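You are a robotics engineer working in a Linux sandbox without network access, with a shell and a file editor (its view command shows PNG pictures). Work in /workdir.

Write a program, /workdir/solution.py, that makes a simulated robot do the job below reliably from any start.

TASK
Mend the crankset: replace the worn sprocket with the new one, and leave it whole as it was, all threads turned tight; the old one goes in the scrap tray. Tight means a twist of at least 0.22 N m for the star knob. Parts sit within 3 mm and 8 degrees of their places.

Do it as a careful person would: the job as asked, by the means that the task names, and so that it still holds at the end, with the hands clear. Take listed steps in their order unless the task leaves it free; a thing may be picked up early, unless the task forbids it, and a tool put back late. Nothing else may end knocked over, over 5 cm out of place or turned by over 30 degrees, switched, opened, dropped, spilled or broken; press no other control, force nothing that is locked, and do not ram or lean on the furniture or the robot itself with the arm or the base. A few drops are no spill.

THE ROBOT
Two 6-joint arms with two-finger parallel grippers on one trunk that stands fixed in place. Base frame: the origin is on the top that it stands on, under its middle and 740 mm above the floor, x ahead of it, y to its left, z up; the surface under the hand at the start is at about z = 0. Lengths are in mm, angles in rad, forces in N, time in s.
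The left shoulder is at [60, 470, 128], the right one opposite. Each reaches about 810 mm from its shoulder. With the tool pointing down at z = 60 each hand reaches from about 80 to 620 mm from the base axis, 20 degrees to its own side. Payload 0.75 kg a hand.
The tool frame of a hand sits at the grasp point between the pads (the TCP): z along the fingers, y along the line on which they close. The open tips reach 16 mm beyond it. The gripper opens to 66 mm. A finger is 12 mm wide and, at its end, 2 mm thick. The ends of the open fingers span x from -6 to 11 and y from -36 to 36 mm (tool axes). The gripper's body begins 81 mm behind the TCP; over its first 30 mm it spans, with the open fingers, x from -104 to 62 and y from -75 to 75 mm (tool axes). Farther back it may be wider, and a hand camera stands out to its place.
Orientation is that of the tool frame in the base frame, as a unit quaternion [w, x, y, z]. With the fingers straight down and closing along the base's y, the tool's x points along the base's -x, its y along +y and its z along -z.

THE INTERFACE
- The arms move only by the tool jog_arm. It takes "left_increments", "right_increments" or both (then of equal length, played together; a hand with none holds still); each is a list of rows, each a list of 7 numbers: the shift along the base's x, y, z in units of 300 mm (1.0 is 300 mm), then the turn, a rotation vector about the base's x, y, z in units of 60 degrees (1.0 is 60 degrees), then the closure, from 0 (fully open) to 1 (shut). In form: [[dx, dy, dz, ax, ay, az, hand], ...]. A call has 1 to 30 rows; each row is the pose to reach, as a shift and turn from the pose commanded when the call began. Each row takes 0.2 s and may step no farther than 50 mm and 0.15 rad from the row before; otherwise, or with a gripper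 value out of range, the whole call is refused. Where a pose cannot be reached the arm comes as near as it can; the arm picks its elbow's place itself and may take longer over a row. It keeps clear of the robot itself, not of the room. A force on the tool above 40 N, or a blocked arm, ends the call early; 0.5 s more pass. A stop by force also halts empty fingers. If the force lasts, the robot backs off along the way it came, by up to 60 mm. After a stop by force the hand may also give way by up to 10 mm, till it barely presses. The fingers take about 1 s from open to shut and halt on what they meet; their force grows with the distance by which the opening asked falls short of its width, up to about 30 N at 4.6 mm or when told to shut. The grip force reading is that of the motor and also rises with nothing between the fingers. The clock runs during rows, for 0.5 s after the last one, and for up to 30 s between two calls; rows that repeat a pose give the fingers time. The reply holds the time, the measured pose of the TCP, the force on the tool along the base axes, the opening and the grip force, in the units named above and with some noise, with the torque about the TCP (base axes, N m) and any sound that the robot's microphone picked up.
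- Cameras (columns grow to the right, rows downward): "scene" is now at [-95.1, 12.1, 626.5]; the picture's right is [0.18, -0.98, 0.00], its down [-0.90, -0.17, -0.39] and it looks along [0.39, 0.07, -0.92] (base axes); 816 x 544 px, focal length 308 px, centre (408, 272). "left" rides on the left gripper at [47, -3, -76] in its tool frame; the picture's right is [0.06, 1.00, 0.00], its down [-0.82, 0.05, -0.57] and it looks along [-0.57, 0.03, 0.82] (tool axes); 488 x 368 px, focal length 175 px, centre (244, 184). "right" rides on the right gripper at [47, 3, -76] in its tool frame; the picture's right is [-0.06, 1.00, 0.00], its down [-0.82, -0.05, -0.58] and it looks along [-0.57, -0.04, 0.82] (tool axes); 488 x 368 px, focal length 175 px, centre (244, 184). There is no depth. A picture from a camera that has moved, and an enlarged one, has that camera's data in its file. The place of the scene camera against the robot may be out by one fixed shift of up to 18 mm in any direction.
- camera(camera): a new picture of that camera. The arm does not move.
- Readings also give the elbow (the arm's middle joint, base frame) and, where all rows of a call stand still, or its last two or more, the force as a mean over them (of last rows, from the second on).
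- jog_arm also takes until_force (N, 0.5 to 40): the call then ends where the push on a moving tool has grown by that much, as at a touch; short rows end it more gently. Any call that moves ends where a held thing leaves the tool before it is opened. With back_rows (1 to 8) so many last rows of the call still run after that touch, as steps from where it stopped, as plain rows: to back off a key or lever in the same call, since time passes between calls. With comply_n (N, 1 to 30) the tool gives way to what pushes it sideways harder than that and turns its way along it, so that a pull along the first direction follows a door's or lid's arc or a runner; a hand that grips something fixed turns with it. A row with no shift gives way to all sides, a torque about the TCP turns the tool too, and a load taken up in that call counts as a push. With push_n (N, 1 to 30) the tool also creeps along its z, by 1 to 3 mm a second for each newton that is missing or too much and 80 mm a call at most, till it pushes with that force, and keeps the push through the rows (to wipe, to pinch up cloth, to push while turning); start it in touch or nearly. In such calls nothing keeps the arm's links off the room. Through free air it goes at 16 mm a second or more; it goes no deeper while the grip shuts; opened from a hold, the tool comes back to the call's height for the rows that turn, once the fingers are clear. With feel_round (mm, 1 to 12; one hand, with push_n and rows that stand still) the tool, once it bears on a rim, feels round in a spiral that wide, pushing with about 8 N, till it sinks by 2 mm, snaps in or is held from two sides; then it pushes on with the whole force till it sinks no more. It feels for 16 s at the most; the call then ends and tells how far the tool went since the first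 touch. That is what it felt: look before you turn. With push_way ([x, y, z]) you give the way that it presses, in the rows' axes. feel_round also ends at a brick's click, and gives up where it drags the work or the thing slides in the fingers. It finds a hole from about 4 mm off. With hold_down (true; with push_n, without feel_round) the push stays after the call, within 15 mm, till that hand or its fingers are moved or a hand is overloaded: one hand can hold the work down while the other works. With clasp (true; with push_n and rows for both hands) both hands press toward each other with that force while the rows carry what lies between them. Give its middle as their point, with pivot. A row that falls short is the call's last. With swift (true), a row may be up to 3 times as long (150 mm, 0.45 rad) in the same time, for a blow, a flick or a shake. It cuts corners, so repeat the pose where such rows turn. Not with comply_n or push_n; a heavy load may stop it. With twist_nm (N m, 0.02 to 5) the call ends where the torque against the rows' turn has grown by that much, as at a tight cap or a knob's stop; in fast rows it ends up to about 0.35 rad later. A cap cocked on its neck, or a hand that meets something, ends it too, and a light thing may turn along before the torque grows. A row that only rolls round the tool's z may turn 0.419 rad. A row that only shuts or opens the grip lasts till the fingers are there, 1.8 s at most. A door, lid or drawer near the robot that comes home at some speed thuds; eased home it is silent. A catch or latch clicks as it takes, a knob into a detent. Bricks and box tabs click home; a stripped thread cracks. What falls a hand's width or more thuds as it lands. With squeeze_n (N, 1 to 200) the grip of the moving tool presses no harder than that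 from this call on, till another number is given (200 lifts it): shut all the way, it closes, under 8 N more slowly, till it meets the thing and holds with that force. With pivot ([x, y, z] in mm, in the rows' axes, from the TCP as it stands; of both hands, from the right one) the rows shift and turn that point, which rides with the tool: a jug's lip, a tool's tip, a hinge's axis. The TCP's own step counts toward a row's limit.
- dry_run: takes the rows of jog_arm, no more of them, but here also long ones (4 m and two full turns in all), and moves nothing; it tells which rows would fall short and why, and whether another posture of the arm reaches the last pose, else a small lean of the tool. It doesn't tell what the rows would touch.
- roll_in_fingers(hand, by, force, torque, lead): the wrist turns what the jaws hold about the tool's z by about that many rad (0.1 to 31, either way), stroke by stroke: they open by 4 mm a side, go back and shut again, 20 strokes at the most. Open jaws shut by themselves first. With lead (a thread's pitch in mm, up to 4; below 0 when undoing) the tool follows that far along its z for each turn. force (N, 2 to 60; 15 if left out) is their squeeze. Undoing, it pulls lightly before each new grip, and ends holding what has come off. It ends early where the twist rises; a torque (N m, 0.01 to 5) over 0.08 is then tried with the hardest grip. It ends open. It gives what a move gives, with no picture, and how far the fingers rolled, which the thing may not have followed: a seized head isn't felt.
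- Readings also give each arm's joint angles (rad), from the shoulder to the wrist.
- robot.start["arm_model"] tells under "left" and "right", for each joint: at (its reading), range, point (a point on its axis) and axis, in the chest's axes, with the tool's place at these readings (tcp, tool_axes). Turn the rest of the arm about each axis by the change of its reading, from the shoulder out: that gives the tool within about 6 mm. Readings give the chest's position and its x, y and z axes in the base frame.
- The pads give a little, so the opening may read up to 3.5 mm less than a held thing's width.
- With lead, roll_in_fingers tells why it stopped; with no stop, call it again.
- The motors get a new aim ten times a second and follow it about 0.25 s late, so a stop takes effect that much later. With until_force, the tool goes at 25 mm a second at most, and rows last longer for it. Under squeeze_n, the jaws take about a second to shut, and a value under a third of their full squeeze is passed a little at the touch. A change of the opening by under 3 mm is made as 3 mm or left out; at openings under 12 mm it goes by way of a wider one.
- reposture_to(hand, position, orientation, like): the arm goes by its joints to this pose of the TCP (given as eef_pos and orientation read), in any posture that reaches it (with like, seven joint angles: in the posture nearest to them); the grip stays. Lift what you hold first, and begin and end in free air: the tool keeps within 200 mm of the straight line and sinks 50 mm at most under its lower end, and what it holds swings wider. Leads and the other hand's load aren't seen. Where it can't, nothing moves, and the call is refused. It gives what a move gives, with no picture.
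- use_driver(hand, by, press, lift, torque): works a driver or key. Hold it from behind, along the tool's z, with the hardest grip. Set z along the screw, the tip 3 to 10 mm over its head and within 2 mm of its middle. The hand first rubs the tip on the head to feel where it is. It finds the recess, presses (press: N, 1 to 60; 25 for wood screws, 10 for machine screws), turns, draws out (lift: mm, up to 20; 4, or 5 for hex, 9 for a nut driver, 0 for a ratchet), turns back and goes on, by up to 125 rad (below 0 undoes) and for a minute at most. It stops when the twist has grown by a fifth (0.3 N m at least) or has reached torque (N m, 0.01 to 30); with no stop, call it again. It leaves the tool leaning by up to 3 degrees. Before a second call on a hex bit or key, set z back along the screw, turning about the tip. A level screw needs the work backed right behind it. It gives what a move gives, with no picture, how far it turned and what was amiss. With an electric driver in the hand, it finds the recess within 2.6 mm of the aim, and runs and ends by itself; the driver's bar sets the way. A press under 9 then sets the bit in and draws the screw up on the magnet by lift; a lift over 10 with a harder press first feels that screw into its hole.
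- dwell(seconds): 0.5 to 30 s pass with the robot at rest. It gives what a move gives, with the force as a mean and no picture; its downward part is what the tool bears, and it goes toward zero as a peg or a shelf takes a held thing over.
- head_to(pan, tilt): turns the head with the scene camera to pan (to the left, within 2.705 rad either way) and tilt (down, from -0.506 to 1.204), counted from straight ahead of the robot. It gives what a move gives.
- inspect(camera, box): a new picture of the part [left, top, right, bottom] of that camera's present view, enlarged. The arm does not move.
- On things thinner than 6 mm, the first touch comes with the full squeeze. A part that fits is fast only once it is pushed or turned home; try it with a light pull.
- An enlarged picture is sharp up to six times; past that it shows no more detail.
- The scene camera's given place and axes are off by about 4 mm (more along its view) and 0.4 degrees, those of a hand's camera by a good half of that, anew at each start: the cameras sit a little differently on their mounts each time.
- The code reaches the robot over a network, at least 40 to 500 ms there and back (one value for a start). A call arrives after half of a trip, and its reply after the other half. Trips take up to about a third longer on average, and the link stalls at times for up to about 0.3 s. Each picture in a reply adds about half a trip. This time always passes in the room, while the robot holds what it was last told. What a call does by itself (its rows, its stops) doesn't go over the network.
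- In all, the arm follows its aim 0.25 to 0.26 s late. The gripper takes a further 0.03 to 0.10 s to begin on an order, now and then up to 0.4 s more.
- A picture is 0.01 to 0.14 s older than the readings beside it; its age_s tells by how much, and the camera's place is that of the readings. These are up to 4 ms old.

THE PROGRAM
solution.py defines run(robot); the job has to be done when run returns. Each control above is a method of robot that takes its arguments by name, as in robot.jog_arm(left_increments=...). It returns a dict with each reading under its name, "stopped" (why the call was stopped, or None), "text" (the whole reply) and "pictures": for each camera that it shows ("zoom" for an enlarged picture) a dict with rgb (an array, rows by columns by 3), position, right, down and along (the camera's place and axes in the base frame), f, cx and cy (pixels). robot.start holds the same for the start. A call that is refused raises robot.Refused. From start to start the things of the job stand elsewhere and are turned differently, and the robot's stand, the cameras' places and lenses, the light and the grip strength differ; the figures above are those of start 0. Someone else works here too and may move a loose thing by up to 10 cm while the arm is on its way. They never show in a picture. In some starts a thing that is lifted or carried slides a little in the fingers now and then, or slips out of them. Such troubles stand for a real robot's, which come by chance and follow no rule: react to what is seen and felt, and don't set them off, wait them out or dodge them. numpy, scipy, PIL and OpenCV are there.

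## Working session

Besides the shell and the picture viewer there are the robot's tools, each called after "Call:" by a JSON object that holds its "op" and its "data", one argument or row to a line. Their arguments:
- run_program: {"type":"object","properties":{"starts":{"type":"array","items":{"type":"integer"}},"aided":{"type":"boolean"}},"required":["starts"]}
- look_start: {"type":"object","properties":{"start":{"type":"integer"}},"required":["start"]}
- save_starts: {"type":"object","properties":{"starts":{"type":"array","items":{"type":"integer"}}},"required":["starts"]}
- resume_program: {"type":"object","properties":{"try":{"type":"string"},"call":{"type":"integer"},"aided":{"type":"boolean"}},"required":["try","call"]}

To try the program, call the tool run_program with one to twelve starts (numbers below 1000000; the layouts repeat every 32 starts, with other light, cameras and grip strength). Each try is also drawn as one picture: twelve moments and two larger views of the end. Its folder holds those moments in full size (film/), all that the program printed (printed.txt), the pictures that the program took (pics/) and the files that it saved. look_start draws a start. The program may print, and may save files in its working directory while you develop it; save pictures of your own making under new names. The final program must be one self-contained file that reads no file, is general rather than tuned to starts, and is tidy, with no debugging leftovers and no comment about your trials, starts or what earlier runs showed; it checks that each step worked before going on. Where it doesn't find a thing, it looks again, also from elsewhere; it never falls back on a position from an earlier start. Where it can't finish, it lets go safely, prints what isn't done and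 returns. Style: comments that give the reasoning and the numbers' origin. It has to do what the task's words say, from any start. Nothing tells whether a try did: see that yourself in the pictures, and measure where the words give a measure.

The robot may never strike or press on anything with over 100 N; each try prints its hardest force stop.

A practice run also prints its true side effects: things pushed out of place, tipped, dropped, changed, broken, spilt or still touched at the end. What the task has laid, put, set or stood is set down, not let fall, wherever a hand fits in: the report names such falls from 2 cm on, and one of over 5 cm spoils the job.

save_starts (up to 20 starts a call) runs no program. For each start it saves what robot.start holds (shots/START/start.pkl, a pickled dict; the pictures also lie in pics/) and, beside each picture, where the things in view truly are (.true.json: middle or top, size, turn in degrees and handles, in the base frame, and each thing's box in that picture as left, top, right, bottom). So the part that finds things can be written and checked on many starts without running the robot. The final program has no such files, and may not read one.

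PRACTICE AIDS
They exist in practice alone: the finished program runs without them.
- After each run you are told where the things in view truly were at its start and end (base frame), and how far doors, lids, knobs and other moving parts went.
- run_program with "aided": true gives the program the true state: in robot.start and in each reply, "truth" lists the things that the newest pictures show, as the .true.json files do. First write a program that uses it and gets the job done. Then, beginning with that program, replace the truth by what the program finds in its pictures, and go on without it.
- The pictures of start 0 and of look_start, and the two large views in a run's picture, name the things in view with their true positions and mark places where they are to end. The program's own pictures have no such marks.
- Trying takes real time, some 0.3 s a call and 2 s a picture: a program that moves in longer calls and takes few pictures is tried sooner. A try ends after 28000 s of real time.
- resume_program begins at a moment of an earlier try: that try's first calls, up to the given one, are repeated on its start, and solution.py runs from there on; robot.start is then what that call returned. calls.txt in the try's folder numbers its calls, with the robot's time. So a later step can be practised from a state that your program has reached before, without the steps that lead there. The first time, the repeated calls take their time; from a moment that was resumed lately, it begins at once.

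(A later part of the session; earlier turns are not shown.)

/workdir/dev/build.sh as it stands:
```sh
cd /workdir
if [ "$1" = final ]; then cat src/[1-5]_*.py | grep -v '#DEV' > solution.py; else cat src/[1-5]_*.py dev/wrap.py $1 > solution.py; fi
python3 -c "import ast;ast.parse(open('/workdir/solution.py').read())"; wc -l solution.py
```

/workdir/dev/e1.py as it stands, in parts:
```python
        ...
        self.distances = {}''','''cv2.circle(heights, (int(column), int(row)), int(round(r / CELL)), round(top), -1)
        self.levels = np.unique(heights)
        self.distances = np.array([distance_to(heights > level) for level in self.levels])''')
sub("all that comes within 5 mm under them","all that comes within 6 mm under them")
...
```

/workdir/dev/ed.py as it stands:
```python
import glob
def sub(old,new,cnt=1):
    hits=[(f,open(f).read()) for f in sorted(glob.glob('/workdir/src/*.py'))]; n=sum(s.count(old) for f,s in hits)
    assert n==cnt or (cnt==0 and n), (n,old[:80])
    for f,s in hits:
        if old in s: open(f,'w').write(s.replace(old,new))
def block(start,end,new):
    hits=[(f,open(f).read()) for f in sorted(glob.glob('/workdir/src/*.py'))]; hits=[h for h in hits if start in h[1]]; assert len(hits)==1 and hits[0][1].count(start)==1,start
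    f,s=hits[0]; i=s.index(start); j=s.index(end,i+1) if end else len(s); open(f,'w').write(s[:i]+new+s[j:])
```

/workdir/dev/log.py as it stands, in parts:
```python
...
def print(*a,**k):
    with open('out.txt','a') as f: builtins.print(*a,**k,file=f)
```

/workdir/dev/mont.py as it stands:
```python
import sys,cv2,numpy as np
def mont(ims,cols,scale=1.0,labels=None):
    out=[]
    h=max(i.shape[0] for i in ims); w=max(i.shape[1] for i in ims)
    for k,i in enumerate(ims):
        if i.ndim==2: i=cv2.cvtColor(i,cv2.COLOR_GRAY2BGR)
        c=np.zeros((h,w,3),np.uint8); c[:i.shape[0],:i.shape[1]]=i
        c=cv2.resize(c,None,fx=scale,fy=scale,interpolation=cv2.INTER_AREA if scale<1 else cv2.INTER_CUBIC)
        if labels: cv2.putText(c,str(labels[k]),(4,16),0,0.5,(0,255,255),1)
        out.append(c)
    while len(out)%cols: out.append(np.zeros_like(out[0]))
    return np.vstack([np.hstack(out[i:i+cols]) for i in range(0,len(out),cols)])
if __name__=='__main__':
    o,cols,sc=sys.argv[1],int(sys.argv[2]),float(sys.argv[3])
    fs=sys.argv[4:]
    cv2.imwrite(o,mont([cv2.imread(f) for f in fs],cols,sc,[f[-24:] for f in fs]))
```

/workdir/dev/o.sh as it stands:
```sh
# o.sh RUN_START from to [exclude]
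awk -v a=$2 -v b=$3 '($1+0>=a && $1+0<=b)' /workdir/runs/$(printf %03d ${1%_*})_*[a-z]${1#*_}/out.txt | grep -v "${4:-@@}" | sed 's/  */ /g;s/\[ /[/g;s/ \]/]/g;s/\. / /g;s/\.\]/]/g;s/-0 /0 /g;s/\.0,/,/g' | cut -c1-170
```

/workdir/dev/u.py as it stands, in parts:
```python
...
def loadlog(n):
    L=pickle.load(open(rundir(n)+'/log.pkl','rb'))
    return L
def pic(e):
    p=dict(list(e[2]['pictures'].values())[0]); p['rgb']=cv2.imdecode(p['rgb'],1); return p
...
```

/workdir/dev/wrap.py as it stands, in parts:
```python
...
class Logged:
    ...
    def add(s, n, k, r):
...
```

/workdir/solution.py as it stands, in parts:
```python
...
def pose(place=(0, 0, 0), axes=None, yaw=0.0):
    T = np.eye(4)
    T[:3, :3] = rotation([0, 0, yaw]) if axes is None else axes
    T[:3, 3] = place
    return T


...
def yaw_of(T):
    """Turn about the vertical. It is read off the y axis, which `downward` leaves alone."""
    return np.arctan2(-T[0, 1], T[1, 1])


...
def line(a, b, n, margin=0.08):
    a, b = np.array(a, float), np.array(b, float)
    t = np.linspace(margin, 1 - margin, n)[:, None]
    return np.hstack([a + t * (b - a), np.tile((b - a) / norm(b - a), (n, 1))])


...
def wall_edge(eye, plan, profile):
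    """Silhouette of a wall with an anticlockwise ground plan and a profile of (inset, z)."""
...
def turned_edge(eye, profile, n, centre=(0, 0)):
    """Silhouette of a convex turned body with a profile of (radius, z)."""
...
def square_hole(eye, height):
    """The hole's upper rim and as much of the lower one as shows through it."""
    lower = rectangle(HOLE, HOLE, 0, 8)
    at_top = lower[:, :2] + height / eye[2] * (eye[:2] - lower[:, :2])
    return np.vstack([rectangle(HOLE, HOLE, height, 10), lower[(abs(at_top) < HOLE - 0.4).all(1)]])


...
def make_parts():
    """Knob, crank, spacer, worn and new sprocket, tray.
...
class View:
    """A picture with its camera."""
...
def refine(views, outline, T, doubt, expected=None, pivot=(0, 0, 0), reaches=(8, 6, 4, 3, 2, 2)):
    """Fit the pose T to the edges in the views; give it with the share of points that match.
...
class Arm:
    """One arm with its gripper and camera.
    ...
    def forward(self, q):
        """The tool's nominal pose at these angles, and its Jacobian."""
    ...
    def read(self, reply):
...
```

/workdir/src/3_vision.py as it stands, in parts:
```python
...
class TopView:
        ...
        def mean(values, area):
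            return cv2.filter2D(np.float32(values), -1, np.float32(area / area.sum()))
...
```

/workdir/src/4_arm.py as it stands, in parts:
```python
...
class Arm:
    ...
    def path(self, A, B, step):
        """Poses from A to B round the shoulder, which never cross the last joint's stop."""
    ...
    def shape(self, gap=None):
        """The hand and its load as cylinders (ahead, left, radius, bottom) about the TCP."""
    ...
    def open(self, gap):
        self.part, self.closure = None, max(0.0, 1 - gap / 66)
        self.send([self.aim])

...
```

```bash
cd /workdir && cat > dev/s.py <<'E'
import sys,glob,re,numpy as np
def nums(s): return [float(x) for x in re.findall(r'-?\d+\.?\d*',s)]
def short(l):
    l=re.sub(r' +',' ',l.strip()).replace('[ ','[').replace(' ]',']').replace('. ',' ').replace('.]',']').replace('.0,',',').replace(' sprocket','').replace('star ','')
    return l[:135]
for d in sorted(glob.glob(f'/workdir/runs/{int(sys.argv[1]):03d}_*'),key=lambda d:int(d.split('start')[1])):
    if len(sys.argv)>2 and d.split('start')[1] not in sys.argv[2:]: continue
    print('##',d.split('/')[-1]); steps=set(); wig=[]
    for l in open(d+'/out.txt'):
        w=l.split()
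        if len(w)<2: continue
        k=w[1]; br=re.findall(r'\[([^\]]*)\]',l); show=False
        if k!='wiggle' and k!='lower' and wig: print('  ',wig[0],'wiggles',len(wig),cur); wig=[]
        if k=='==':
            cur=' '.join(w[2:]); show=cur in steps; steps.add(cur)
        elif k=='wiggle': wig.append(w[0])
        elif k.isupper() or 'Traceback' in l or 'Error' in l: show=True
        elif k=='grip':
            e=np.array(nums(br[0])); q=nums(l.split(']')[2])[0]
            show=q<0.62 or abs(e[:3]).max()>2.5 or abs(e[3:5]).max()>4
        elif k=='locate':
            e=np.array(nums(br[1])); q=nums(l.split(']')[2])[0]
            show=q<0.68 or abs(e[:2]).max()>(16 if 'tray' in l else 10) or abs(e[2])>4
        elif k=='stand':
            e=np.array(nums(br[0])); q=nums(l.split(']')[1])[0]; show=q<0.68 or abs(e[:3]).max()>1.5
        elif k in('spot','crankset','sighting') and w[2]!='for': show=float(w[-1])<0.66
        elif k=='spot': show=min(float(w[-1])+4,float(w[-2]))<7
        elif k=='travel': show=float(w[-2])<5
        elif k=='grasp': show=float(w[-1])<5
        elif k=='reach': e=np.array(nums(br[0])); show=abs(e[2])>4 or abs(e[:2]).max()>2.5
        if show: print('  ',short(l))
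E
python3 dev/s.py 12
```

```text
## 012_start0
   5 spot new [398.8 -230.1 -2.2] 71.0 0.2
   270 locate spacer [252.3 -369.2 -0.2] [6.1 -24.6 0 0 -0 -9.1] 0.03 T[266, -391, 9.0],-118,0
   304 wiggles 1 fit spacer
   313 grip spacer [3.6 -0.1 3.1 -0 -0.1 -0.2] [4.4 0.6 16] 0.38 24.6 T[150, -140, 80.0],-90,1
   327 grip crank [0.5 0 3.8 -0.1 -5.2 -0.3] [50.4 0.2 14.5] 0.74 17.1 T[97, -140, 166.0],180,6
   348 wiggles 1 fit crank
   490 TIGHT 18 0.45 0.05
   496 travel [192 16 140] -90.0 z 325.0 2 -8 12
   531 locate worn [131.3 258.2 9.3] [0 1.8 5.3 0.6 0.1 0.1] 0.85 T[131, 262, 15.0],-90,0
## 012_start2
   256 stand [0 0 0 0 0 0] 0.0
   339 grip crank [-0 -0 0.1 0 -0 0] [50.5 -0.1 16] 0.61 17.2 T[98, 240, 155.0],0,3
   356 grip crank [0.4 -0.2 3.1 -1.1 2.4 0.2] [50.4 -0.2 14.9] 0.73 17.2 T[98, 239, 123.0],0,1
   496 TIGHT 18 1.11 0.06
   527 locate scrap tray [83.2 -162.6 -6.6] [3.5 3.9 -6 -0.1 0.7 -2.1] 0.96 T[70, -160, 16.0],90,0
   542 locate scrap tray [82.5 -152.8 -18] [-0.7 9.8 -11.4 -0.6 -0.4 -0.2] 0.91 T[70, -160, 16.0],90,0
## 012_start3
   230 stand [0 0 0 0 0 0] 0.0
   256 grip new [-0.4 -0.1 0.6 0.1 -0.1 0] [1 -0.2 23.4] 0.58 31.3 T[50, 240, 61.0],-90,1
   299 grip spacer [-2 0.3 -0.9 0.1 -0.1 0.8] [2.5 -0.2 17.6] 0.41 24.6 T[50, 240, 80.0],90,0
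   303 locate spacer [49.3 238.6 71.8] [0.5 0.2 -0.1 0.4 -0.5 0.7] 0.65 T[50, 240, 80.0],90,0
   327 grip crank [-0.5 -0.3 2 -1.1 5.8 -0.1] [50.7 -0.5 14.9] 0.68 17.3 T[100, 241, 130.0],0,4
   480 TIGHT 18 0.51 0.06
   514 locate scrap tray [70.6 -163.2 -8.5] [1.9 2.7 -8 0 0.6 -0.2] 0.97 T[70, -160, 16.0],90,0
   516 grip worn [0.8 -0.2 -5.4 -0.8 1 1.8] [-0.9 -0 25.7] 0.84 31.3 T[70, -160, 40.0],92,0
## 012_start5
   251 stand [0 0 0 0 0 0] 0.0
   314 wiggles 1 fit spacer
   323 grip spacer [-1.6 0.3 -1.8 0.1 0.2 5.2] [4.1 0.5 17.9] 0.35 24.6 T[100, 240, 80.0],90,1
   335 STOPPED stopped in row 1 (left hand): the force on the tool passed its limit at 40 N (the readings are from after the stop); the co
   358 grip crank [-0.3 -0 0.1 0.1 -0.1 0.1] [50.7 0.5 17.2] 0.61 17.3 T[148, 240, 156.0],0,3
   378 grip crank [0.6 -0 1.1 -0.4 0.5 0.1] [50.3 0.3 14.7] 0.59 17.3 T[149, 240, 122.0],1,1
   570 TIGHT 17 0.53 0.05
   604 locate scrap tray [123.4 -158.8 -5.5] [0.4 4.7 -5.5 -0.1 0.5 -0.7] 0.86 T[120, -160, 16.0],90,0
## 012_start6
   231 locate worn [265.5 -38.3 -4.7] [0.9 -1 -4.7 0.5 0.2 0.2] 0.88 T[257, -41, 11.0],90,0
   248 stand [0 0 0 0 0 0] 0.0
   278 grip new [-0.2 0 0.2 0.2 -0 0] [1.3 -0.2 20.6] 0.61 31.3 T[100, 190, 62.0],-180,1
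   330 grip crank [-0.3 -0.1 0.7 0.4 4.2 -0.1] [50.5 -0.2 17.4] 0.7 17.3 T[151, 189, 168.0],0,2
   351 grip crank [0 -0.6 3 -2.4 1.9 0.1] [50.5 -0.8 14.1] 0.66 17.3 T[149, 191, 133.0],0,1
   545 TIGHT 18 0.48 0.05
   578 locate scrap tray [133.7 -210.2 -4.6] [6.2 4.3 -4.6 -0.4 -0.8 -5.6] 0.62 T[120, -210, 16.0],90,0
   592 locate scrap tray [132.4 -218 -17.2] [-1.2 -7.8 -12.6 0.2 1 1.8] 0.8 T[120, -210, 16.0],90,0
## 012_start7
   176 locate crank [114.7 266.8 -0.8] [-0.1 -0.2 -0.8 0.9 0.4 0.2] 0.67 T[166, 266, 32.0],0,1
   253 stand [0 0 0 0 0 0] 0.0
   315 grip spacer [0 0.3 0.3 0.1 0.2 -0.1] [0.4 -0.3 16.2] 0.6 24.8 T[100, 140, 80.0],90,1
   319 locate spacer [97.8 140.4 71.6] [-0 -0.1 -0.2 0.4 -0.5 -0.7] 0.64 T[100, 140, 80.0],90,0
   493 TIGHT 17 0.46 0.06
   524 locate scrap tray [129.9 -263.1 -3.9] [9.9 0.9 -3.9 -0 -0.4 -1.3] 0.54 T[120, -260, 16.0],90,0
## 012_start8
   243 stand [0 0 0 0 0 0] 0.0
   315 grip spacer [-3.8 -0.2 1.5 -0 -0 0.4] [-4.3 -0.4 16.3] 0.32 24.6 T[150, -240, 80.0],-90,0
   500 TIGHT 18 0.52 0.06
   534 travel [146 -66 140] -91.0 z 325.0 2 -40 12
   547 sighting 0.11
   549 sighting 0.18
   551 locate worn [159.1 -42.1 2.1] [15.6 17.8 0.1 -0 0 3.8] 0.12 T[164, 6, 11.0],-89,0
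   551 travel [295 470 315] -10.0 z 175.0 2 -40 12
   556 travel [158 9 72] -89.0 z 321.0 2 -8 12
## 012_start9
   5 spot new [150.7 238 1.1] 23.0 0.54
   6 spot new [-185.7 203.2 -0.4] 67.0 0.11
   7 spot new [-1.9 145.7 -2.1] 89.0 0.18
   8 spot new [118.8 -325.5 1.5] 6.0 0.05
   27 spot new [149.4 237 0.7] 23.0 0.56
   28 spot new [-187.2 202.3 -0.8] 67.0 0.11
   29 spot new [5.8 144.4 -3.1] 0.0 0.17
   30 spot new [114.8 -312.2 0.8] 17.0 0.07
   33 spot new [-218.7 188.8 1] 13.0 0.16
   34 spot new [147.2 236.4 -0.6] 23.0 0.57
   35 spot new [-231.9 93.1 0.8] 75.0 0.14
   36 spot new [-326.9 263.8 -2.9] 86.0 0.17
   39 spot new [-311 -175 0.9] 85.0 0.14
   40 spot new [151.4 236.3 2.4] 23.0 0.58
   41 spot new [-1.6 146.1 2.3] 87.0 0.16
   42 spot new [-187.7 -148.4 0.1] 85.0 0.03
   45 spot new [149.3 236.9 0.8] 23.0 0.54
   46 spot new [-187 201.9 0.2] 67.0 0.12
   47 spot new [5.2 144.4 -2.1] 0.0 0.17
   48 spot new [116.3 -311.5 0.7] 19.0 0.07
   53 spot new [150 237 -0] 23.0 0.65
   284 stand [0 0 0 0 0 0] 0.0
   343 grip spacer [5.2 1.1 -0.5 0.1 0 2] [-5.4 0.5 18.5] 0.4 24.7 T[0, 190, 80.0],90,0
   349 locate crank [-146.2 303.4 -1.6] [0.1 -0.2 -0.6 -0.5 -0 0.5] 0.65 T[-92, 307, 32.0],0,1
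   537 TIGHT 18 0.61 0.08
```

```bash
cd /workdir && bash dev/o.sh 12_2 490 500; bash dev/o.sh 12_5 326 345; bash dev/o.sh 12_5 166 182 "lower"; bash dev/o.sh 12_0 494 500;  bash dev/o.sh 12_8 530 560 "reach\|lower"
```

```text
490 tighten 17 1.8 40.0 [-1 -8 -16] 0.06 -12.8
491 tighten 17 1.98 40.0 [-2 -9 -16] 0.1 -8.5
492 tighten 17 2.16 40.0 [-2 -8 -14] 0.31 -25.7
496 tighten 18 0.18 39.8 [-3 -2 -0] 1.11 -82.4
496 TIGHT 18 1.11 0.06
499 locate star knob [55.8 238.3 103.4] [0.2 -0.2 -1 0.1 -0.2 -16.9] 0.97 T[50, 240, 119.0],-167,0
499 == scrap worn sprocket
499 travel [295 470 315] 139.0 z 315.0 2 12 12
327 locate spacer [101.6 239.2 71.5] [0 -0.1 -0.5 0.3 -0.5 -0.2] 0.75 T[100, 240, 80.0],90,0
327 == fit crank
327 grasp room 10.0
327 travel [3 150 67] -30.0 z 147.0 2 12 12
329 locate crank [-39.9 174.6 -2.1] [0.6 -0.1 -0.9 0.2 -0.1 -0] 0.79 T[1, 151, 32.0],-30,1
331 reach 1 [-0.5 0.2 0.7 0.1 0.2 0.1] [1 8 -0]
334 reach 2 [0.5 0.3 0.7 -0.2 0.1 0.2] [2 3 22]
335 STOPPED stopped in row 1 (left hand): the force on the tool passed its limit at 40 N (the readings are from after the stop); the commanded pose is now the measured on
335 shut crank 21.8 [0 -1 -0]
337 grasp room 10.0
337 travel [3 149 66] -30.0 z 66.0 2 12 12
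339 locate crank [-37.7 178.3 -2] [2.1 3.7 0.1 0.2 0.3 -0.2] 0.79 T[3, 154, 32.0],-31,1
343 reach 3 [0.8 -0.8 0.9 -0.1 0.2 -0.1] [-1 -7 -4]
166 travel [3 150 42] -30.0 z 142.0 2 12 12
168 grip crank [-0.9 0 2.1 2.4 1.1 1] [51.3 0 14.1] 0.71 17.3 T[3, 152, 56.0],-29,2
171 reach 2 [0.5 0.5 -1.5 0.2 -0.2 -0.3] [0 -5 -5]
177 locate crank [-40.5 174.7 -1.2] [-0.1 -0.4 -1.2 -0.5 0.1 -0.6] 0.74 T[1, 151, 32.0],-30,1
177 == remove spacer
177 travel [295 470 315] 70.0 z 315.0 2 12 12
180 spot for worn sprocket [264 -39] 0.0 23.0 12.0
180 spot for spacer [255 159] 0.0 29.0 44.0
180 travel [102 240 160] -0.0 z 318.0 2 12 12
182 stand [0.2 -0.3 -0.1 0 0.2 -0] 0.92
495 grasp room 29.0
496 travel [192 16 140] -90.0 z 325.0 2 -8 12
531 locate worn sprocket [145.7 -65.7 2.7] [-0.7 -0.5 2.7 0.1 0.1 0.1] 0.83 T[150, -69, 11.0],-91,0
531 travel [295 -470 315] 102.0 z 315.0 2 12 12
533 grasp room 34.0
534 travel [146 -66 140] -91.0 z 325.0 2 -40 12
540 aim [0.1 -10.3 0] [[-1.4 -30.9 6 -2.3 -12.2 -3.3]
542 seat [-0.7 -0.7 -2.1] 0.9888888888888889
543 sighting 0.91
543 calib [-0.2 -0.1 0.1 1.4 2.1 4] [-0.7 -0.7 -2.2] [145.1 -58.9 2.5] 178.5 rms 0.06
545 sighting 0.91
545 calib [-0.1 -0.3 0.7 1.8 0.9 4.5] [-0.7 -0.6 -2.4] [143.5 -59.9 2] 179.1 rms 0.97
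547 sighting 0.11
549 sighting 0.18
549 grasp room 37.0
549 travel [144 -60 74] -91.0 z 85.0 2 12 12
551 locate worn sprocket [159.1 -42.1 2.1] [15.6 17.8 0.1 0 0 3.8] 0.12 T[164, 6, 11.0],-89,0
551 travel [295 470 315] -10.0 z 175.0 2 -40 12
555 spot worn sprocket [157.6 9.4 0.5] 1.0 0.94
556 grasp room 19.0
556 travel [158 9 72] -89.0 z 321.0 2 -8 12
559 locate worn sprocket [158.4 14.2 1.3] [0.8 4.9 1.3 -0.3 0.5 0.4] 0.78 T[164, 6, 11.0],-89,0
```

```bash
cd /workdir && cat dev/show.py dev/t14.py
```

```text
# show.py RUN idx... : pictures with their fitted outlines
from u import *
def drawn(L,k,s=1):
    p=pic(L[k]); im=np.clip(p['rgb'][:,:,::-1]*1.3,0,255).astype('uint8').copy()
    for T,uv,good in L[k][3].get('fits',[]):
        for u,g in zip(uv,good): cv2.circle(im,(int(round(u[0])),int(round(u[1]))),1,(0,255,0) if g else (255,0,255),-1)
    return im if im.shape[1]<500 else cv2.resize(im,(552,368),interpolation=cv2.INTER_AREA)
if __name__=='__main__':
    ims=[];lab=[]
    for a in sys.argv[1:]:
        if '_' in a: L=loadlog(a); r=a
        else: ims.append(drawn(L,int(a))); lab.append(r+':'+a)
    cv2.imwrite('/workdir/dev/m.png',mont(ims,min(3,len(ims)),1,lab))
# offline check of scene analysis and spot planning, with enlargements made from the start picture
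from u import *
exec(open('/workdir/solution.py').read())
def note(*a): OUT.append(' '.join(str(x) for x in a))
class Fake:
    Refused=Exception
    def __init__(s,st): s.start=st
    def head_to(s,**k): return {}
    def camera(s,camera): return dict(pictures=s.start['pictures'])
    def inspect(s,camera,box):
        p=dict(s.start['pictures'][camera]); l,t,r,b=box; k=2
        p['rgb']=cv2.resize(p['rgb'][t:b,l:r],None,fx=k,fy=k,interpolation=cv2.INTER_CUBIC); p['f']*=k; p['cx']=(p['cx']-l)*k; p['cy']=(p['cy']-t)*k
        return dict(pictures=dict(zoom=p))
ims=[]
for s in map(int,sys.argv[1:]):
    OUT=[]; j=Job(Logged(Fake(pickle.load(open(f'/workdir/shots/{s}/start.pkl','rb'))))); j.withdraw=lambda a:None
    try:
        j.find_crankset(); j.main,j.helper=sorted(j.arms,key=lambda arm: norm(arm.shoulder-j.stand[:3,3])); j.survey()
        for p in (j.knob,j.crank,j.spacer,j.worn): p.pose=j.parking_spot(p); p.place='bench'
    except GiveUp as e: OUT.append(repr(e))
    print(s,' | '.join(OUT).replace('spot for ','').replace('sprocket',''))
    h=j.room().heights; im=np.dstack([np.clip(np.sqrt(h)*12+60*(h>0),0,255)]*3).astype('uint8'); im[j.bare&(h==0),1]=90; ims.append(im[::-1,::-1][40:280,60:380])
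cv2.imwrite('m.png',mont(ims,6,.8,sys.argv[1:]))
```

```bash
cd /workdir/dev && python3 show.py 12_5 177 329 339 12_6 578 592 12_2 527 && python3 - <<'E'
from u import *
L=loadlog('12_5')
for i in range(329,345):
    r=L[i][2]
    if 'left_eef_pos' in r: print(i,r['left_eef_pos'],r['left_wrist_force'],r['left_wrist_torque'],r['left_finger_gap'])
E
```

```text
330 [4.2, 154.2, 42.6] [-0.4, 0.7, 3.0] [0.0, 0.03, 0.06] 37.6
331 [3.6, 151.6, 43.2] [0.8, 7.6, -0.5] [-0.26, 0.08, 0.05] 37.6
332 [4.6, 152.3, 15.4] [-1.0, -0.6, 9.5] [0.4, -0.14, 0.0] 37.8
333 [4.5, 152.1, 15.4] [0.1, 0.7, 16.9] [0.62, -0.24, 0.09] 38.2
334 [4.5, 151.9, 15.4] [1.8, 3.3, 21.8] [0.77, -0.27, -0.02] 38.6
335 [6.2, 154.5, 15.2] [0.5, -0.9, -0.1] [0.07, 0.06, 0.07] 21.8
336 [6.2, 154.5, 15.2] [0.4, -1.1, -0.5] [0.01, 0.06, 0.01] 37.8
337 [7.1, 150.1, 59.3] [0.2, 0.8, -5.1] [-0.25, 0.02, 0.02] 37.8
338 [3.8, 148.9, 62.7] [1.4, 4.9, -2.7] [-0.24, -0.01, -0.01] 37.8
340 [7.5, 150.8, 41.0] [-0.3, -0.9, 4.0] [0.22, -0.04, -0.03] 37.8
341 [7.2, 153.5, 41.4] [-0.9, -6.1, -3.2] [-0.19, 0.08, -0.01] 37.8
342 [6.9, 153.9, 43.2] [-0.5, -8.8, -3.3] [-0.24, 0.11, 0.03] 37.8
343 [7.0, 154.1, 43.2] [-0.7, -7.0, -3.9] [-0.22, 0.1, 0.04] 37.8
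344 [5.5, 152.2, 15.9] [0.5, -2.6, 4.6] [0.24, 0.03, 0.0] 37.8
```

View /workdir/dev/m.png

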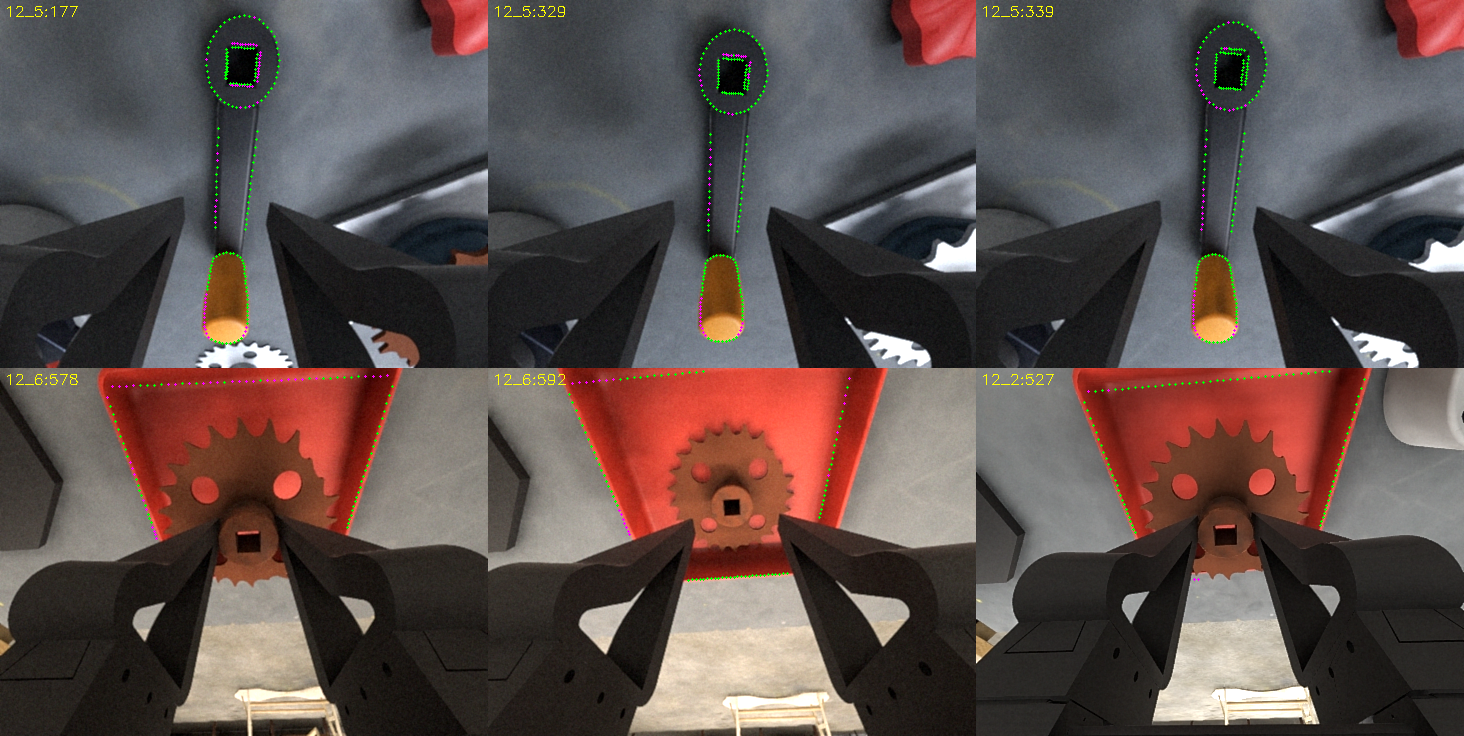

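```bash
cd /workdir && cat > dev/st.py <<'E'
import sys,glob,re,numpy as np,collections
np.set_printoptions(precision=1,suppress=True,linewidth=200)
def nums(s): return np.array([float(x) for x in re.findall(r'-?\d+\.?\d*',s)])
D=collections.defaultdict(list)
for r in sys.argv[1:]:
  for d in sorted(glob.glob(f'/workdir/runs/{int(r):03d}_*')):
    for l in open(d+'/out.txt'):
        w=l.split(); br=re.findall(r'\[([^\]]*)\]',l)
        if len(w)>2 and w[1]=='locate':
            q=nums(l.split(']')[2])[0]; z=nums(br[0])[2]
            if q>.6: D['loc '+w[2]+(' shaft' if z>30 else '')].append((z,q))
        if len(w)>2 and w[1]=='grip':
            D['grip '+w[2]].append((*nums(br[1]),nums(l.split(']')[2])[0]))
for k in sorted(D): a=np.array(D[k]); print(k,len(a),'mean',a.mean(0)[:-1],'sd',a.std(0)[:-1],'q %.2f min %.2f'%(np.median(a[:,-1]),a[:,-1].min()))
E
python3 dev/st.py 12; bash dev/o.sh 12_0 284 362 "@@" | cut -c1-110
```

```text
grip crank 43 mean [50.3 -0.1 15.5] sd [0.4 0.4 1.4] q 0.71 min 0.59
grip new 24 mean [ 0.2 -0.1 21.6] sd [0.6 0.2 1.3] q 0.88 min 0.58
grip spacer 32 mean [ 0.5 -0.1 17.4] sd [1.8 0.3 1.1] q 0.93 min 0.32
grip star 30 mean [-0.3 -0.1 20.7] sd [0.8 0.4 1.2] q 0.91 min 0.66
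grip worn 17 mean [-0.2 -0.1 21.7] sd [1.  0.3 2.1] q 0.84 min 0.73
loc crank 17 mean [-1.4] sd [0.7] q 0.74 min 0.65
loc crank shaft 8 mean [87.8] sd [1.5] q 0.80 min 0.68
loc new 8 mean [1.6] sd [1.2] q 0.89 min 0.86
loc new shaft 8 mean [51.8] sd [0.5] q 0.77 min 0.73
loc scrap 15 mean [-5.7] sd [5.8] q 0.96 min 0.62
loc spacer 16 mean [0.4] sd [1.] q 0.86 min 0.80
loc spacer shaft 8 mean [72.1] sd [0.5] q 0.70 min 0.64
loc star 16 mean [-1.2] sd [0.9] q 0.97 min 0.96
loc star shaft 8 mean [103.7] sd [0.5] q 0.97 min 0.96
loc worn 26 mean [1.2] sd [2.8] q 0.83 min 0.69
286 reach 2 [0.2 0.6 -1.1 -0.2 0.2 0.1] [0 7 1]
287 stand [-0.4 0 0 0.1 -0.1 -0] 0.93
288 grip spacer [0 0 0 0 0.1 0.1] [1 0 19] 0.92 24.6 T[150, -139, 127.0],-90,1
294 reach 5 [-0.6 0.3 -0.7 -0.1 -0.1 0] [2 9 -0]
301 reach 5 [0.5 0.9 -0.6 0.4 0.2 0] [0 3 3]
301 shoulder at 33.0
302 lower 2.5 [-0.2 0.5 6 0.2 -0.2 0] [1 0 3]
303 lower 2.5 [-0.2 0.4 5.5 0.2 -0.2 0] [1 2 12]
304 wiggle 0.5 [0.4 -0.5 28.6 0 0 0] [2 2 0]
305 lower 2.5 [0.4 0.1 1.3 0.2 0 -0] [2 0 3]
306 lower 6 [0.4 0.2 20 0.1 0 -0] [2 2 3]
307 lower 6 [0.6 -0.1 15 0.1 -0.1 0.1] [1 2 4]
308 lower 6 [0.6 0.1 10.4 0.1 -0.2 0.1] [3 2 4]
309 lower 6 [0.7 0.2 5.2 0.1 -0.2 0.1] [1 2 4]
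310 lower 5.7 [0.6 0.3 0.9 0 -0.2 0.1] [2 1 5]
311 lower 2.5 [0.5 0.4 4.9 0.1 -0.2 0.1] [2 1 3]
312 lower 2.5 [0.5 0.4 4.9 0.1 -0.2 0.1] [-1 1 8]
313 grip spacer [3.6 -0.1 3.1 0 -0.1 -0.2] [4.4 0.6 16] 0.38 24.6 T[150, -140, 80.0],-90,1
313 seated 1.744189246766524
317 locate spacer [151.2 -140.7 72.4] [-0.4 0 -0.3 -0.2 0.7 -0.3] 0.68 T[150, -140, 80.0],-90,0
317 == fit crank
317 grasp room 37.0
317 travel [256 -254 67] -180.0 z 149.0 2 12 12
319 locate crank [306.1 -254 -2] [0 0 -0.5 -0.5 0.3 -0.1] 0.75 T[258, -253, 32.0],180,1
320 reach 0 [-0.1 -0.2 0.4 0.1 -0.1 -0] [1 2 3]
323 reach 2 [-0.3 0.5 -0.2 -0.1 0 0.1] [1 0 5]
324 shut crank 17.1 [1 -1 9]
325 travel [101 -141 154] -180.0 z 154.0 2 12 12
327 grip crank [0.5 0 3.8 -0.1 -5.2 -0.3] [50.4 0.2 14.5] 0.74 17.1 T[97, -140, 166.0],180,6
330 reach 2 [0.4 -0.2 -0.8 -0.3 0 0.1] [-2 0 1]
331 stand [-0.1 0.3 0.4 0 0 0] 0.96
332 grip crank [0.1 0 0.1 0.3 0.2 -0.1] [50.5 0.1 14.4] 0.71 17.1 T[101, -141, 152.0],-180,1
336 reach 4 [-0.5 -0.4 -0.9 -0.3 -0.3 0.2] [0 -2 -1]
343 reach 5 [-0.6 0 -1.8 -0.1 0 -0.1] [-1 -2 1]
343 shoulder at 15.0
344 lower 2.5 [1 0.6 5.9 0.2 0 -0.3] [-1 2 3]
345 lower 2.5 [1 0.3 4 0.4 -0.1 -0.1] [1 2 3]
346 lower 2.5 [-0.1 0.4 2 0 0 -0] [1 1 3]
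347 lower 2.5 [0 0.6 1.8 0.2 -0.1 -0.2] [0 0 6]
348 wiggle 0.5 [0.5 0 7.6 0.1 0 -0.3] [2 2 2]
349 grip crank [0.5 0 2.1 0.6 -4 -0.4] [50.6 0.3 12.3] 0.72 17.1 T[100, -141, 128.0],180,4
350 lower 6 [0.8 0.6 1.3 0.3 -0.1 -0.2] [1 0 4]
351 lower 2.5 [1.2 0.5 2.5 0.4 -0.1 -0.2] [2 0 4]
352 lower 2.5 [1 0.6 1.5 0.4 -0.2 -0.1] [2 0 5]
353 lower 2.0 [1.2 0.3 0.2 0.3 -0.2 0] [2 0 2]
354 grip crank [-0.2 -0.1 0.2 -1.5 1 0.5] [50.4 0.7 12.1] 0.64 17.1 T[100, -140, 120.0],180,5
354 seated 1.4661414418417138
358 locate crank [152.2 -140.9 89.5] [0 0.1 -0.9 0.5 -0.3 -0.2] 0.8 T[100, -140, 119.0],180,5
358 == fit star knob
358 grasp room 29.0
358 travel [120 -283 70] -152.0 z 152.0 2 12 12
360 locate star knob [119.7 -283.3 -1.6] [-0.3 -0.6 -0.2 -0.2 0.2 0] 1.0 T[120, -281, 14.0],-2,0
361 reach 0 [0.6 -0.1 0.5 -0.1 0.1 -0.3] [-1 2 4]
```

```bash
cd /workdir && for d in runs/012_*; do echo $d $(grep undo $d/out.txt | tail -1 | awk '{print $3}') pulls: $(grep pull $d/out.txt | awk '{printf "%s ",$3}') '|' $(grep started $d/out.txt | cut -d[ -f2 | cut -d] -f1) '|' $(grep tighten $d/out.txt | tail -5 | awk '{printf "%s/%s:%s ",$3,$4,$(NF-1)}'); done; grep -h "undo" runs/012_start2/out.txt | sed 's/  */ /g' | head -20 | cut -c1-100
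```

```text
runs/012_start0 19 pulls: 0.1 0.0 0.2 0.1 0.1 0.2 0.2 5.1 0.0 | 1.1 1.3 111.1 | 17/1.8:0.04 17/1.98:0.09 17/2.16:0.12 18/0.18:0.36 18/0.25:0.45
runs/012_start2 19 pulls: 0.1 0.1 0.1 0.1 0.2 0.1 -0.0 3.4 0.1 | 0.2 -1. 111.4 | 17/1.62:0.07 17/1.8:0.06 17/1.98:0.1 17/2.16:0.31 18/0.18:1.11
runs/012_start3 19 pulls: 0.1 0.1 0.1 0.2 0.1 0.1 0.1 4.4 0.0 | -1. -0.5 111. | 17/2.23:0.14 18/0.18:0.16 18/0.25:0.11 18/0.43:0.4 18/0.5:0.51
runs/012_start5 19 pulls: 0.1 0.1 0.2 0.2 0.2 0.1 0.2 3.4 3.7 5.5 0.0 | -2.3 -1.5 114.1 -0.4 -0.6 112.9 -0.3 -1.7 111.2 | 17/1.62:0.03 17/1.8:0.11 17/1.98:0.31 17/2.05:0.39 17/2.12:0.53
runs/012_start6 19 pulls: 0.7 0.3 0.3 0.3 0.2 0.2 0.3 3.1 6.3 0.1 | -2.7 -3.6 113.8 -0.5 -1. 111.1 | 17/1.8:0.06 17/1.98:0.07 17/2.16:0.13 18/0.18:0.37 18/0.25:0.48
runs/012_start7 19 pulls: 0.1 0.2 0.1 0.0 0.1 0.1 0.1 3.2 0.1 | -0.6 -1.9 110.4 | 17/1.62:0.04 17/1.8:0.13 17/1.98:0.28 17/2.05:0.34 17/2.12:0.46
runs/012_start8 19 pulls: 0.1 -0.0 0.1 0.1 0.1 0.2 0.1 4.2 0.2 | 1.5 -0.2 111.9 | 17/1.98:0.1 17/2.16:0.19 18/0.18:0.32 18/0.25:0.4 18/0.32:0.52
runs/012_start9 19 pulls: 0.0 0.0 0.1 0.0 0.1 0.1 -0.1 6.8 -0.1 | -1. -0.8 110.9 | 17/1.62:0.11 17/1.8:0.08 17/1.98:0.14 17/2.16:0.34 18/0.18:0.61
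34 undo 1 40.5 [-0.8 -0.7 -1.2 -0.1 0.3] [-3. 1. 12.] -0.09
38 undo 2 40.5 [-0.2 0.4 -1.5 0.1 0. ] [-1. 8. 10.] -0.11
42 undo 3 40.0 [-0.5 0. -2.4 0.1 0. ] [-3. 7. 12.] -0.11
52 undo 4 40.2 [-0.2 0.3 2.1 0. 0.2] [-3. 1. 0.] -0.09
56 undo 5 40.0 [-0.1 0.2 2. 0.1 0.3] [-4. 5. -0.] -0.1
60 undo 6 39.8 [-0.6 -0.3 1.6 0.1 0.3] [-3. 1. -0.] -0.03
68 undo 7 39.6 [-0.8 -0.7 -0.1 0.3 0.2] [-2. -0. 6.] -0.06
72 undo 8 39.3 [-0.8 -1. -0.5 0.5 0.1] [-2. 2. 4.] -0.05
76 undo 9 39.6 [-0.4 0.3 -0.9 0.4 -0.3] [-1. 4. 7.] -0.08
81 undo 10 39.6 [-0.8 -0.6 0.8 0.1 0.3] [-1. -5. 0.] -0.06
85 undo 11 39.8 [-0.5 -0.2 0.8 -0.1 0.1] [-1. -2. 1.] -0.04
89 undo 12 39.8 [-0.6 -0.4 0.4 -0.2 0.3] [-1. 2. 1.] -0.04
101 undo 13 39.8 [-0.9 -0.8 0.8 -0. 0.4] [-3. -8. 0.] -0.06
107 undo 14 40.0 [-1.4 -1.7 0.6 -0.5 0.7] [-0. -9. 0.] -0.07
113 undo 15 40.0 [-1.2 -1.6 0.7 -0.5 0.7] [-2. -4. 3.] -0.02
122 undo 16 40.0 [-0.2 -0.1 -1.3 0.5 -0.1] [-1. 3. 10.] -0.07
128 undo 17 40.0 [-0.6 -0.3 -2. 0.4 -0. ] [-1. 1. 10.] -0.08
134 undo 18 39.8 [-0.4 0.1 -3.1 0.6 -0.1] [-1. 3. 10.] -0.08
143 undo 19 40.2 [-1.1 -0.9 0.3 -0.3 0.1] [ 1. -3. -0.] -0.02
```

```bash
cd /workdir && cat > dev/rq.py <<'E'
from u import *
import importlib.util
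spec=importlib.util.spec_from_file_location('s','/workdir/solution.py'); S=importlib.util.module_from_spec(spec); spec.loader.exec_module(S)
np.set_printoptions(precision=1)
L=loadlog(sys.argv[1]); i0,i1=int(sys.argv[2]),int(sys.argv[3])
st=dict(L[0][2]); st['pictures']={c:dict(p,rgb=cv2.imdecode(p['rgb'],1)) for c,p in st['pictures'].items()}
class R: start=st
side=[k for k in L[i1][1] if 'increments' in k][0].split('_')[0]
a=S.Arm(R,side); last=None
for i in range(i0,i1+1):
    if L[i][0]!='jog_arm': continue
    a.read(L[i][2]); T,J=a.forward(a.q)
    if last is not None:
        row=np.array(L[i][1][side+'_increments'][-1]); d=np.linalg.solve(J,np.r_[row[:3]*300,row[3:6]*np.pi/3])
        print(i,'daim',(d*1e3).round(1),'dq',((a.q-last[0])*1e3).round(1),'dx',(T-last[1])[:3,3].round(1))
    last=(a.q.copy(),T)
E
cd dev; python3 rq.py 12_0 286 301 | sed 's/  */ /g;s/\[ /[/g;s/\. / /g;s/-0 /0 /g'; cd ..; grep -n "fit star" runs/012_start6/out.txt | head -1;  bash dev/o.sh 12_6 372 420 | cut -c1-120; cat runs/012_*/out.txt | awk '$2=="reach"{n[$3]++}END{for(k in n)print k,n[k]}'
```

```text
289 daim [8.7 -1.4 10.9 -5.5 -14 -12.5] dq [7.8 -1.1 10.6 -7.4 -13.7 -8.2] dx [-1.3 0 -2.6]
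290 daim [-3.4 1.6 -0.5 0 7.1 0.3] dq [-0.2 -0.6 0.7 0 -0.1 -4 ] dx [0 -0.2 0 ]
291 daim [-0.7 0 0 0 0.1 0 ] dq [0 0 0 0 0 0.] dx [0 0 0.]
292 daim [-0.7 0 0 0 0.5 0 ] dq [0 0 0 0 0 0.] dx [0 0 0.]
293 daim [-0.6 0 0 0 0.4 0 ] dq [-0.1 -0.3 0.4 0 -0.1 0.1] dx [0 -0.1 0 ]
294 daim [-0.6 0 0 0 -0.1 0 ] dq [0 0 0 0 0 0.] dx [0 0 0.]
295 daim [-2.1 37.6 24.9 4.7 -44.3 6.6] dq [-3.1 8.8 24.7 1 -37.4 2.6] dx [0.8 -0.1 -10 ]
296 daim [5.6 -0.3 -0.2 -0.3 8.4 -0.2] dq [-0.9 -1.7 3.1 6.7 -1.4 1.2] dx [-1.1 -0.4 -0.3]
297 daim [-8.9 -0.7 0 1.1 -11 0.1] dq [-7.5 2.8 -2.3 -0.6 1.3 1.3] dx [2.7 -0.3 -0.3]
298 daim [6.4 0 -0.5 0 1.5 0 ] dq [2.8 -0.6 1.4 0.7 -2.7 -0.6] dx [-1 0.4 -0.2]
299 daim [0.6 0 0 0 7.2 -0.1] dq [1.9 0.1 1.6 0.7 2.7 2.4] dx [-1 -0.8 -0.5]
300 daim [-0.1 0 0 0.4 -11.1 0.1] dq [0.6 0.1 0.6 0 -0.7 -0.6] dx [-0.2 0 -0.2]
301 daim [-6.1 0 0 0 -3 0 ] dq [-0.5 0.5 -0.9 -1.4 -8.5 1.9] dx [0.9 1.8 0.1]
210:384 == fit star knob
372 lower 2.5 [-0.6 -0.8 3.9 0 0 -0.1] [1 0 6]
373 lower 2.5 [-0.4 -0.6 2.4 -0.1 0 -0.1] [-3 0 2]
374 lower 2.5 [-0.5 -0.1 1.4 -0.1 0 0] [-1 0 3]
375 grip crank [0.1 -0.2 1.4 0.7 1.8 -0.7] [49.9 -0.3 13.1] 0.83 17.3 T[150, 190, 129.0],0,2
376 lower 6 [-0.8 -0.7 1.9 -0.3 0 -0] [0 0 3]
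377 lower 2.4 [-0.9 -0.7 0.2 -0.3 0 -0] [-3 -1 5]
378 lower 2.5 [-0.8 -0.5 1.8 -0.3 0 -0] [-2 0 4]
379 lower 2.3 [-0.8 -0.5 1.5 -0.3 0 -0] [-2 -1 6]
380 grip crank [-0.1 -0.1 -0.2 0.1 -0.2 0] [49.9 -0.4 13.2] 0.77 17.3 T[149, 190, 120.0],0,3
380 seated 1.4847352307053967
384 locate crank [108.5 189.8 87.5] [0.3 0.1 -3 -0.6 0.2 0.8] 0.79 T[150, 190, 119.0],0,4
384 == fit star knob
384 grasp room 20.0
384 travel [291 142 68] -16.0 z 188.0 2 12 12
386 locate star knob [291.7 141.4 -2.2] [0.7 -0.3 1.2 0.1 -0.1 0.2] 1.0 T[284, 140, 14.0],134,0
388 reach 1 [-0.1 0.1 -0.5 -0.2 -0.1 0.2] [-3 6 -0]
391 reach 2 [0.4 0 -0.8 0 -0.1 0.1] [-4 5 2]
392 shut star knob 40.5 [-2 2 1]
393 travel [110 192 157] 60.0 z 181.0 2 12 12
395 grip star knob [0.5 0.4 -0.3 0 0 -0.6] [1.1 -0.1 20.1] 0.94 40.5 T[102, 191, 152.0],-150,1
398 reach 2 [0.5 0.3 -0.2 0 0.3 0.1] [0 -1 3]
399 stand [-0.1 -0.3 0.9 -0.2 -0.2 0] 0.96
400 grip star knob [0 0 0 0.1 -0.1 0.1] [1.1 -0.2 20.1] 0.97 40.5 T[101, 190, 135.0],-150,1
406 reach 5 [-0.4 0.6 -0.3 0.5 0 0.2] [-3 2 1]
407 lower 2.5 [0 -2 10.9 -0.3 0 -0] [-1 -3 2]
408 lower 2.5 [1.1 -1.4 9.2 -0.4 -0.2 -0.1] [1 -4 2]
409 lower 2.5 [0.8 -1.5 8.7 -0.5 -0.4 0] [2 1 8]
410 started [-2.7 -3.6 113.8] [-1 -2 14] 0.01
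411 pull 6.3 [0 -2 -5]
412 travel [109 191 157] 60.0 z 157.0 2 12 12
414 grip star knob [0.2 -0.1 -0.3 -0.1 -0.1 -0.4] [1.1 -0.3 20.2] 0.88 40.5 T[102, 189, 154.0],-150,0
416 reach 1 [0.1 0.1 0.2 0.1 0 0] [0 1 0]
417 stand [-0.1 -0.1 0 0 -0.1 0] 0.96
418 grip star knob [0 0 0 0.1 0 0.3] [1.1 -0.3 20.2] 0.94 40.5 T[100, 190, 136.0],-150,1
0 39
1 107
2 91
3 44
4 27
5 78
```

```bash
cd /workdir && python3 - <<'E'
import sys; sys.path.insert(0,'dev')
from ed import *
sub('''        self.levels = np.unique(heights)
''','''        self.levels = np.unique(heights)[:-1]
        self.heights = heights  #DEV
''')
E
bash dev/build.sh; cd dev; python3 t14.py 0 8 12 15 17 21 | cut -c1-250; python3 - <<'E'
from u import *
a=cv2.imread('m.png'); L=loadlog('12_8'); b=pic(L[533])['rgb'][:,:,::-1]; L=loadlog('12_0'); c=pic(L[495])['rgb'][:,:,::-1]
b=np.hstack([c,b]); b=cv2.resize(b,(a.shape[1],int(b.shape[0]*a.shape[1]/b.shape[1]))); cv2.imwrite('m.png',np.vstack([a,b]))
E
```

```text
1533 solution.py
0 crankset [ 151.6 -151.     7.8] -179.6795285726527 0.7933579335793358 | spot new  [ 401.3 -228.8    1.5] 74.0 0.26 | spot new  [  19.7 -213.1    2.7] 41.0 0.96 | worn  [192.   6.] 180.0 28.0 64.0 | crank [ 237. -273.] 180.0 31.0 37.0 | star knob [ 
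8 crankset [ 156.3 -239.3   -3.1] -179.2906806013004 0.772 | spot new  [152.5 -31.5   3.4] 8.0 0.96 | worn  [ 327. -264.] 180.0 31.0 25.0 | crank [   3. -156.] 150.0 29.0 26.0 | star knob [ 264. -372.] 150.0 31.0 31.0 | spacer [ -24. -264.] 150.0 27.
12 crankset [ 148.8 -241.1   -1. ] -179.61381009822486 0.6111111111111112 | spot new  [206.5 -29.5   4.9] 53.0 0.88 | worn  [102. -75.] 180.0 12.0 22.0 | crank [   3. -156.] 150.0 30.0 33.0 | star knob [ 237. -147.] 180.0 23.0 50.0 | spacer [ 246. -3
15 crankset [ 151.9 -247.9    8.3] 179.76193129450277 0.649402390438247 | spot new  [  24.7 -174.9    3.5] 1.0 0.92 | worn  [156. -66.] 180.0 39.0 51.0 | crank [ 291. -300.] 120.0 33.0 24.0 | star knob [ 264. -381.] 240.0 27.0 25.0 | spacer [ 309. -4
17 crankset [ 153.1 -244.    -1.6] -178.9919391290888 0.704 | spot new  [138.4 -43.4   5.4] 62.0 0.95 | worn  [255.  15.] 210.0 26.0 20.0 | crank [  21. -147.] 180.0 27.0 35.0 | star knob [ 246. -147.] 180.0 26.0 57.0 | spacer [ 246. -372.] 150.0 31.
21 crankset [ 143.  -146.8    2.7] -179.78296374028295 0.6967509025270758 | spot new  [   7.6 -184.8    2.5] 43.0 0.88 | worn  [147.  15.] 150.0 29.0 31.0 | crank [ 201. -291.] 180.0 31.0 45.0 | star knob [  75. -282.] 180.0 29.0 47.0 | spacer [ -51.Traceback (most recent call last):
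  File "<stdin>", line 2, in <module>
  File "/workdir/dev/u.py", line 15, in pic
    p=dict(list(e[2]['pictures'].values())[0]); p['rgb']=cv2.imdecode(p['rgb'],1); return p
           ~~~~~~~~~~~~~~~~~~~~~~~~~~~~~~~^^^
IndexError: list index out of range
```

View /workdir/dev/m.png

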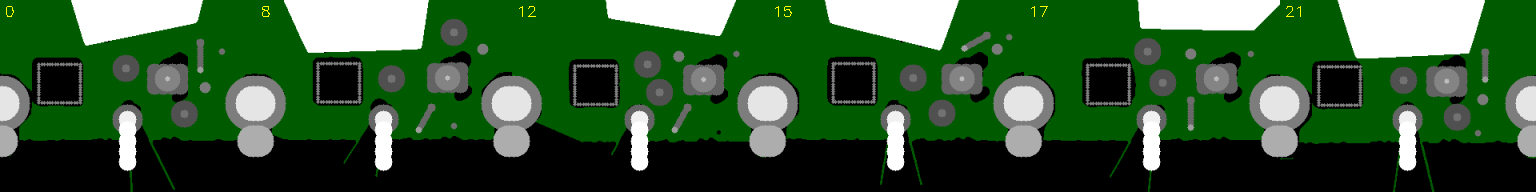

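```bash
cd /workdir && cat > dev/t20.py <<'E'
from u import *
exec(open('/workdir/solution.py').read())
np.set_printoptions(precision=2)
parts={p.name.split()[0]:p for p in make_parts()}
cases=[]
for d in sorted(glob.glob('/workdir/runs/012_*')):
    L=pickle.load(open(d+'/log.pkl','rb'))
    for l in open(d+'/out.txt'):
        w=l.split()
        if len(w)>2 and w[1] in('locate','grip') and w[2]!='scrap':
            e=L[int(w[0])]; v=View(pic(e)); v.pose=e[3]['T']; v.open=np.unpackbits(e[3]['open'])[:v.open.size].reshape(v.open.shape)
            T,_,g=e[3]['fits'][-1]
            if g.mean()>.6 and (T[2,3]<30 or w[1]=='grip'): cases.append((w[1],w[2],v,T))
pickle.dump(cases,open('/tmp/cases.pkl','wb'))
def test(name,outline,tag):
    o=[]
    for kind in('locate','grip'):
        r=[]
        for k,n,v,T in cases:
            if n==name and k==kind:
                T2,q=refine([v],outline,T,[20,20,3,.015,.015,.1] if k=='locate' else [3,3,3,.1,.1,1],pose([*T[:2,3],0],yaw=yaw_of(T)) if k=='locate' else T,reaches=(5,4,3,2,2)); r.append((T2[2,3]-(T[2,3] if k=='grip' else 0),q))
        o.append(np.mean(r,0))
    print(name,tag,*o)
def crank(L=100,hr=0,boss=14,bar=8.8,top=66,bz=(4,13.6),h=16):
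    def f(eye):
        b = np.vstack([line((18, -bar, 0), (80, -bar, 0), 16), line((80, bar, 0), (18, bar, 0), 16)])
        handle = [(10.3+hr, 17.8), (11.2+hr, 48.8), (10.3+hr, top-3.8), (8.8+hr, top)]
        return np.vstack([square_hole(eye, h), wall_edge(eye, b, [(0, bz[0]), (0, bz[1])]),
                      turned_edge(eye, [(boss-.6, 0), (boss, 0.6), (boss, h-.6), (boss-.6, h)], 48), turned_edge(eye, handle, 60, (L, 0))])
    return f
for k in ({},dict(L=99),dict(boss=13.7),dict(hr=-.2),dict(hr=-.2,boss=13.7),dict(bar=8.6),dict(bar=9),dict(bar=9,bz=(3,13))): test('crank',crank(**k),k)
def scaled(o,s): return lambda eye: o(eye/[s,s,1])*[s,s,1,1,1,1]
for n,ss in (('star',(1,.99)),('spacer',(1,1.005)),('new',(1,1.01)),('worn',(1,1.01)),('crank',(.99,))):
    for s in ss: test(n,scaled(parts[n].outline,s),s)
E
cd dev; python3 t20.py
```

```text
crank {} [-1.36  0.74] [0.01 0.72]
crank {'L': 99} [-0.78  0.76] [-0.01  0.71]
crank {'boss': 13.7} [-1.23  0.73] [1.27 0.73]
crank {'hr': -0.2} [-1.3  0.7] [0.04 0.72]
crank {'hr': -0.2, 'boss': 13.7} [-1.11  0.69] [1.31 0.73]
crank {'bar': 8.6} [-1.27  0.74] [0.06 0.73]
crank {'bar': 9} [-1.34  0.71] [0.01 0.69]
crank {'bar': 9, 'bz': (3, 13)} [-1.35  0.72] [0.  0.7]
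star 1 [-1.24  0.98] [0.08 0.89]
star 0.99 [-0.1   0.98] [0.71 0.86]
spacer 1 [0.44 0.87] [0.02 0.91]
spacer 1.005 [-0.15  0.87] [-0.33  0.92]
new 1 [1.61 0.89] [0.02 0.81]
new 1.01 [0.21 0.89] [-0.85  0.8 ]
worn 1 [1.13 0.81] [-0.03  0.83]
worn 1.01 [-0.05  0.81] [-0.81  0.83]
crank 0.99 [-0.51  0.74] [0.75 0.72]
```

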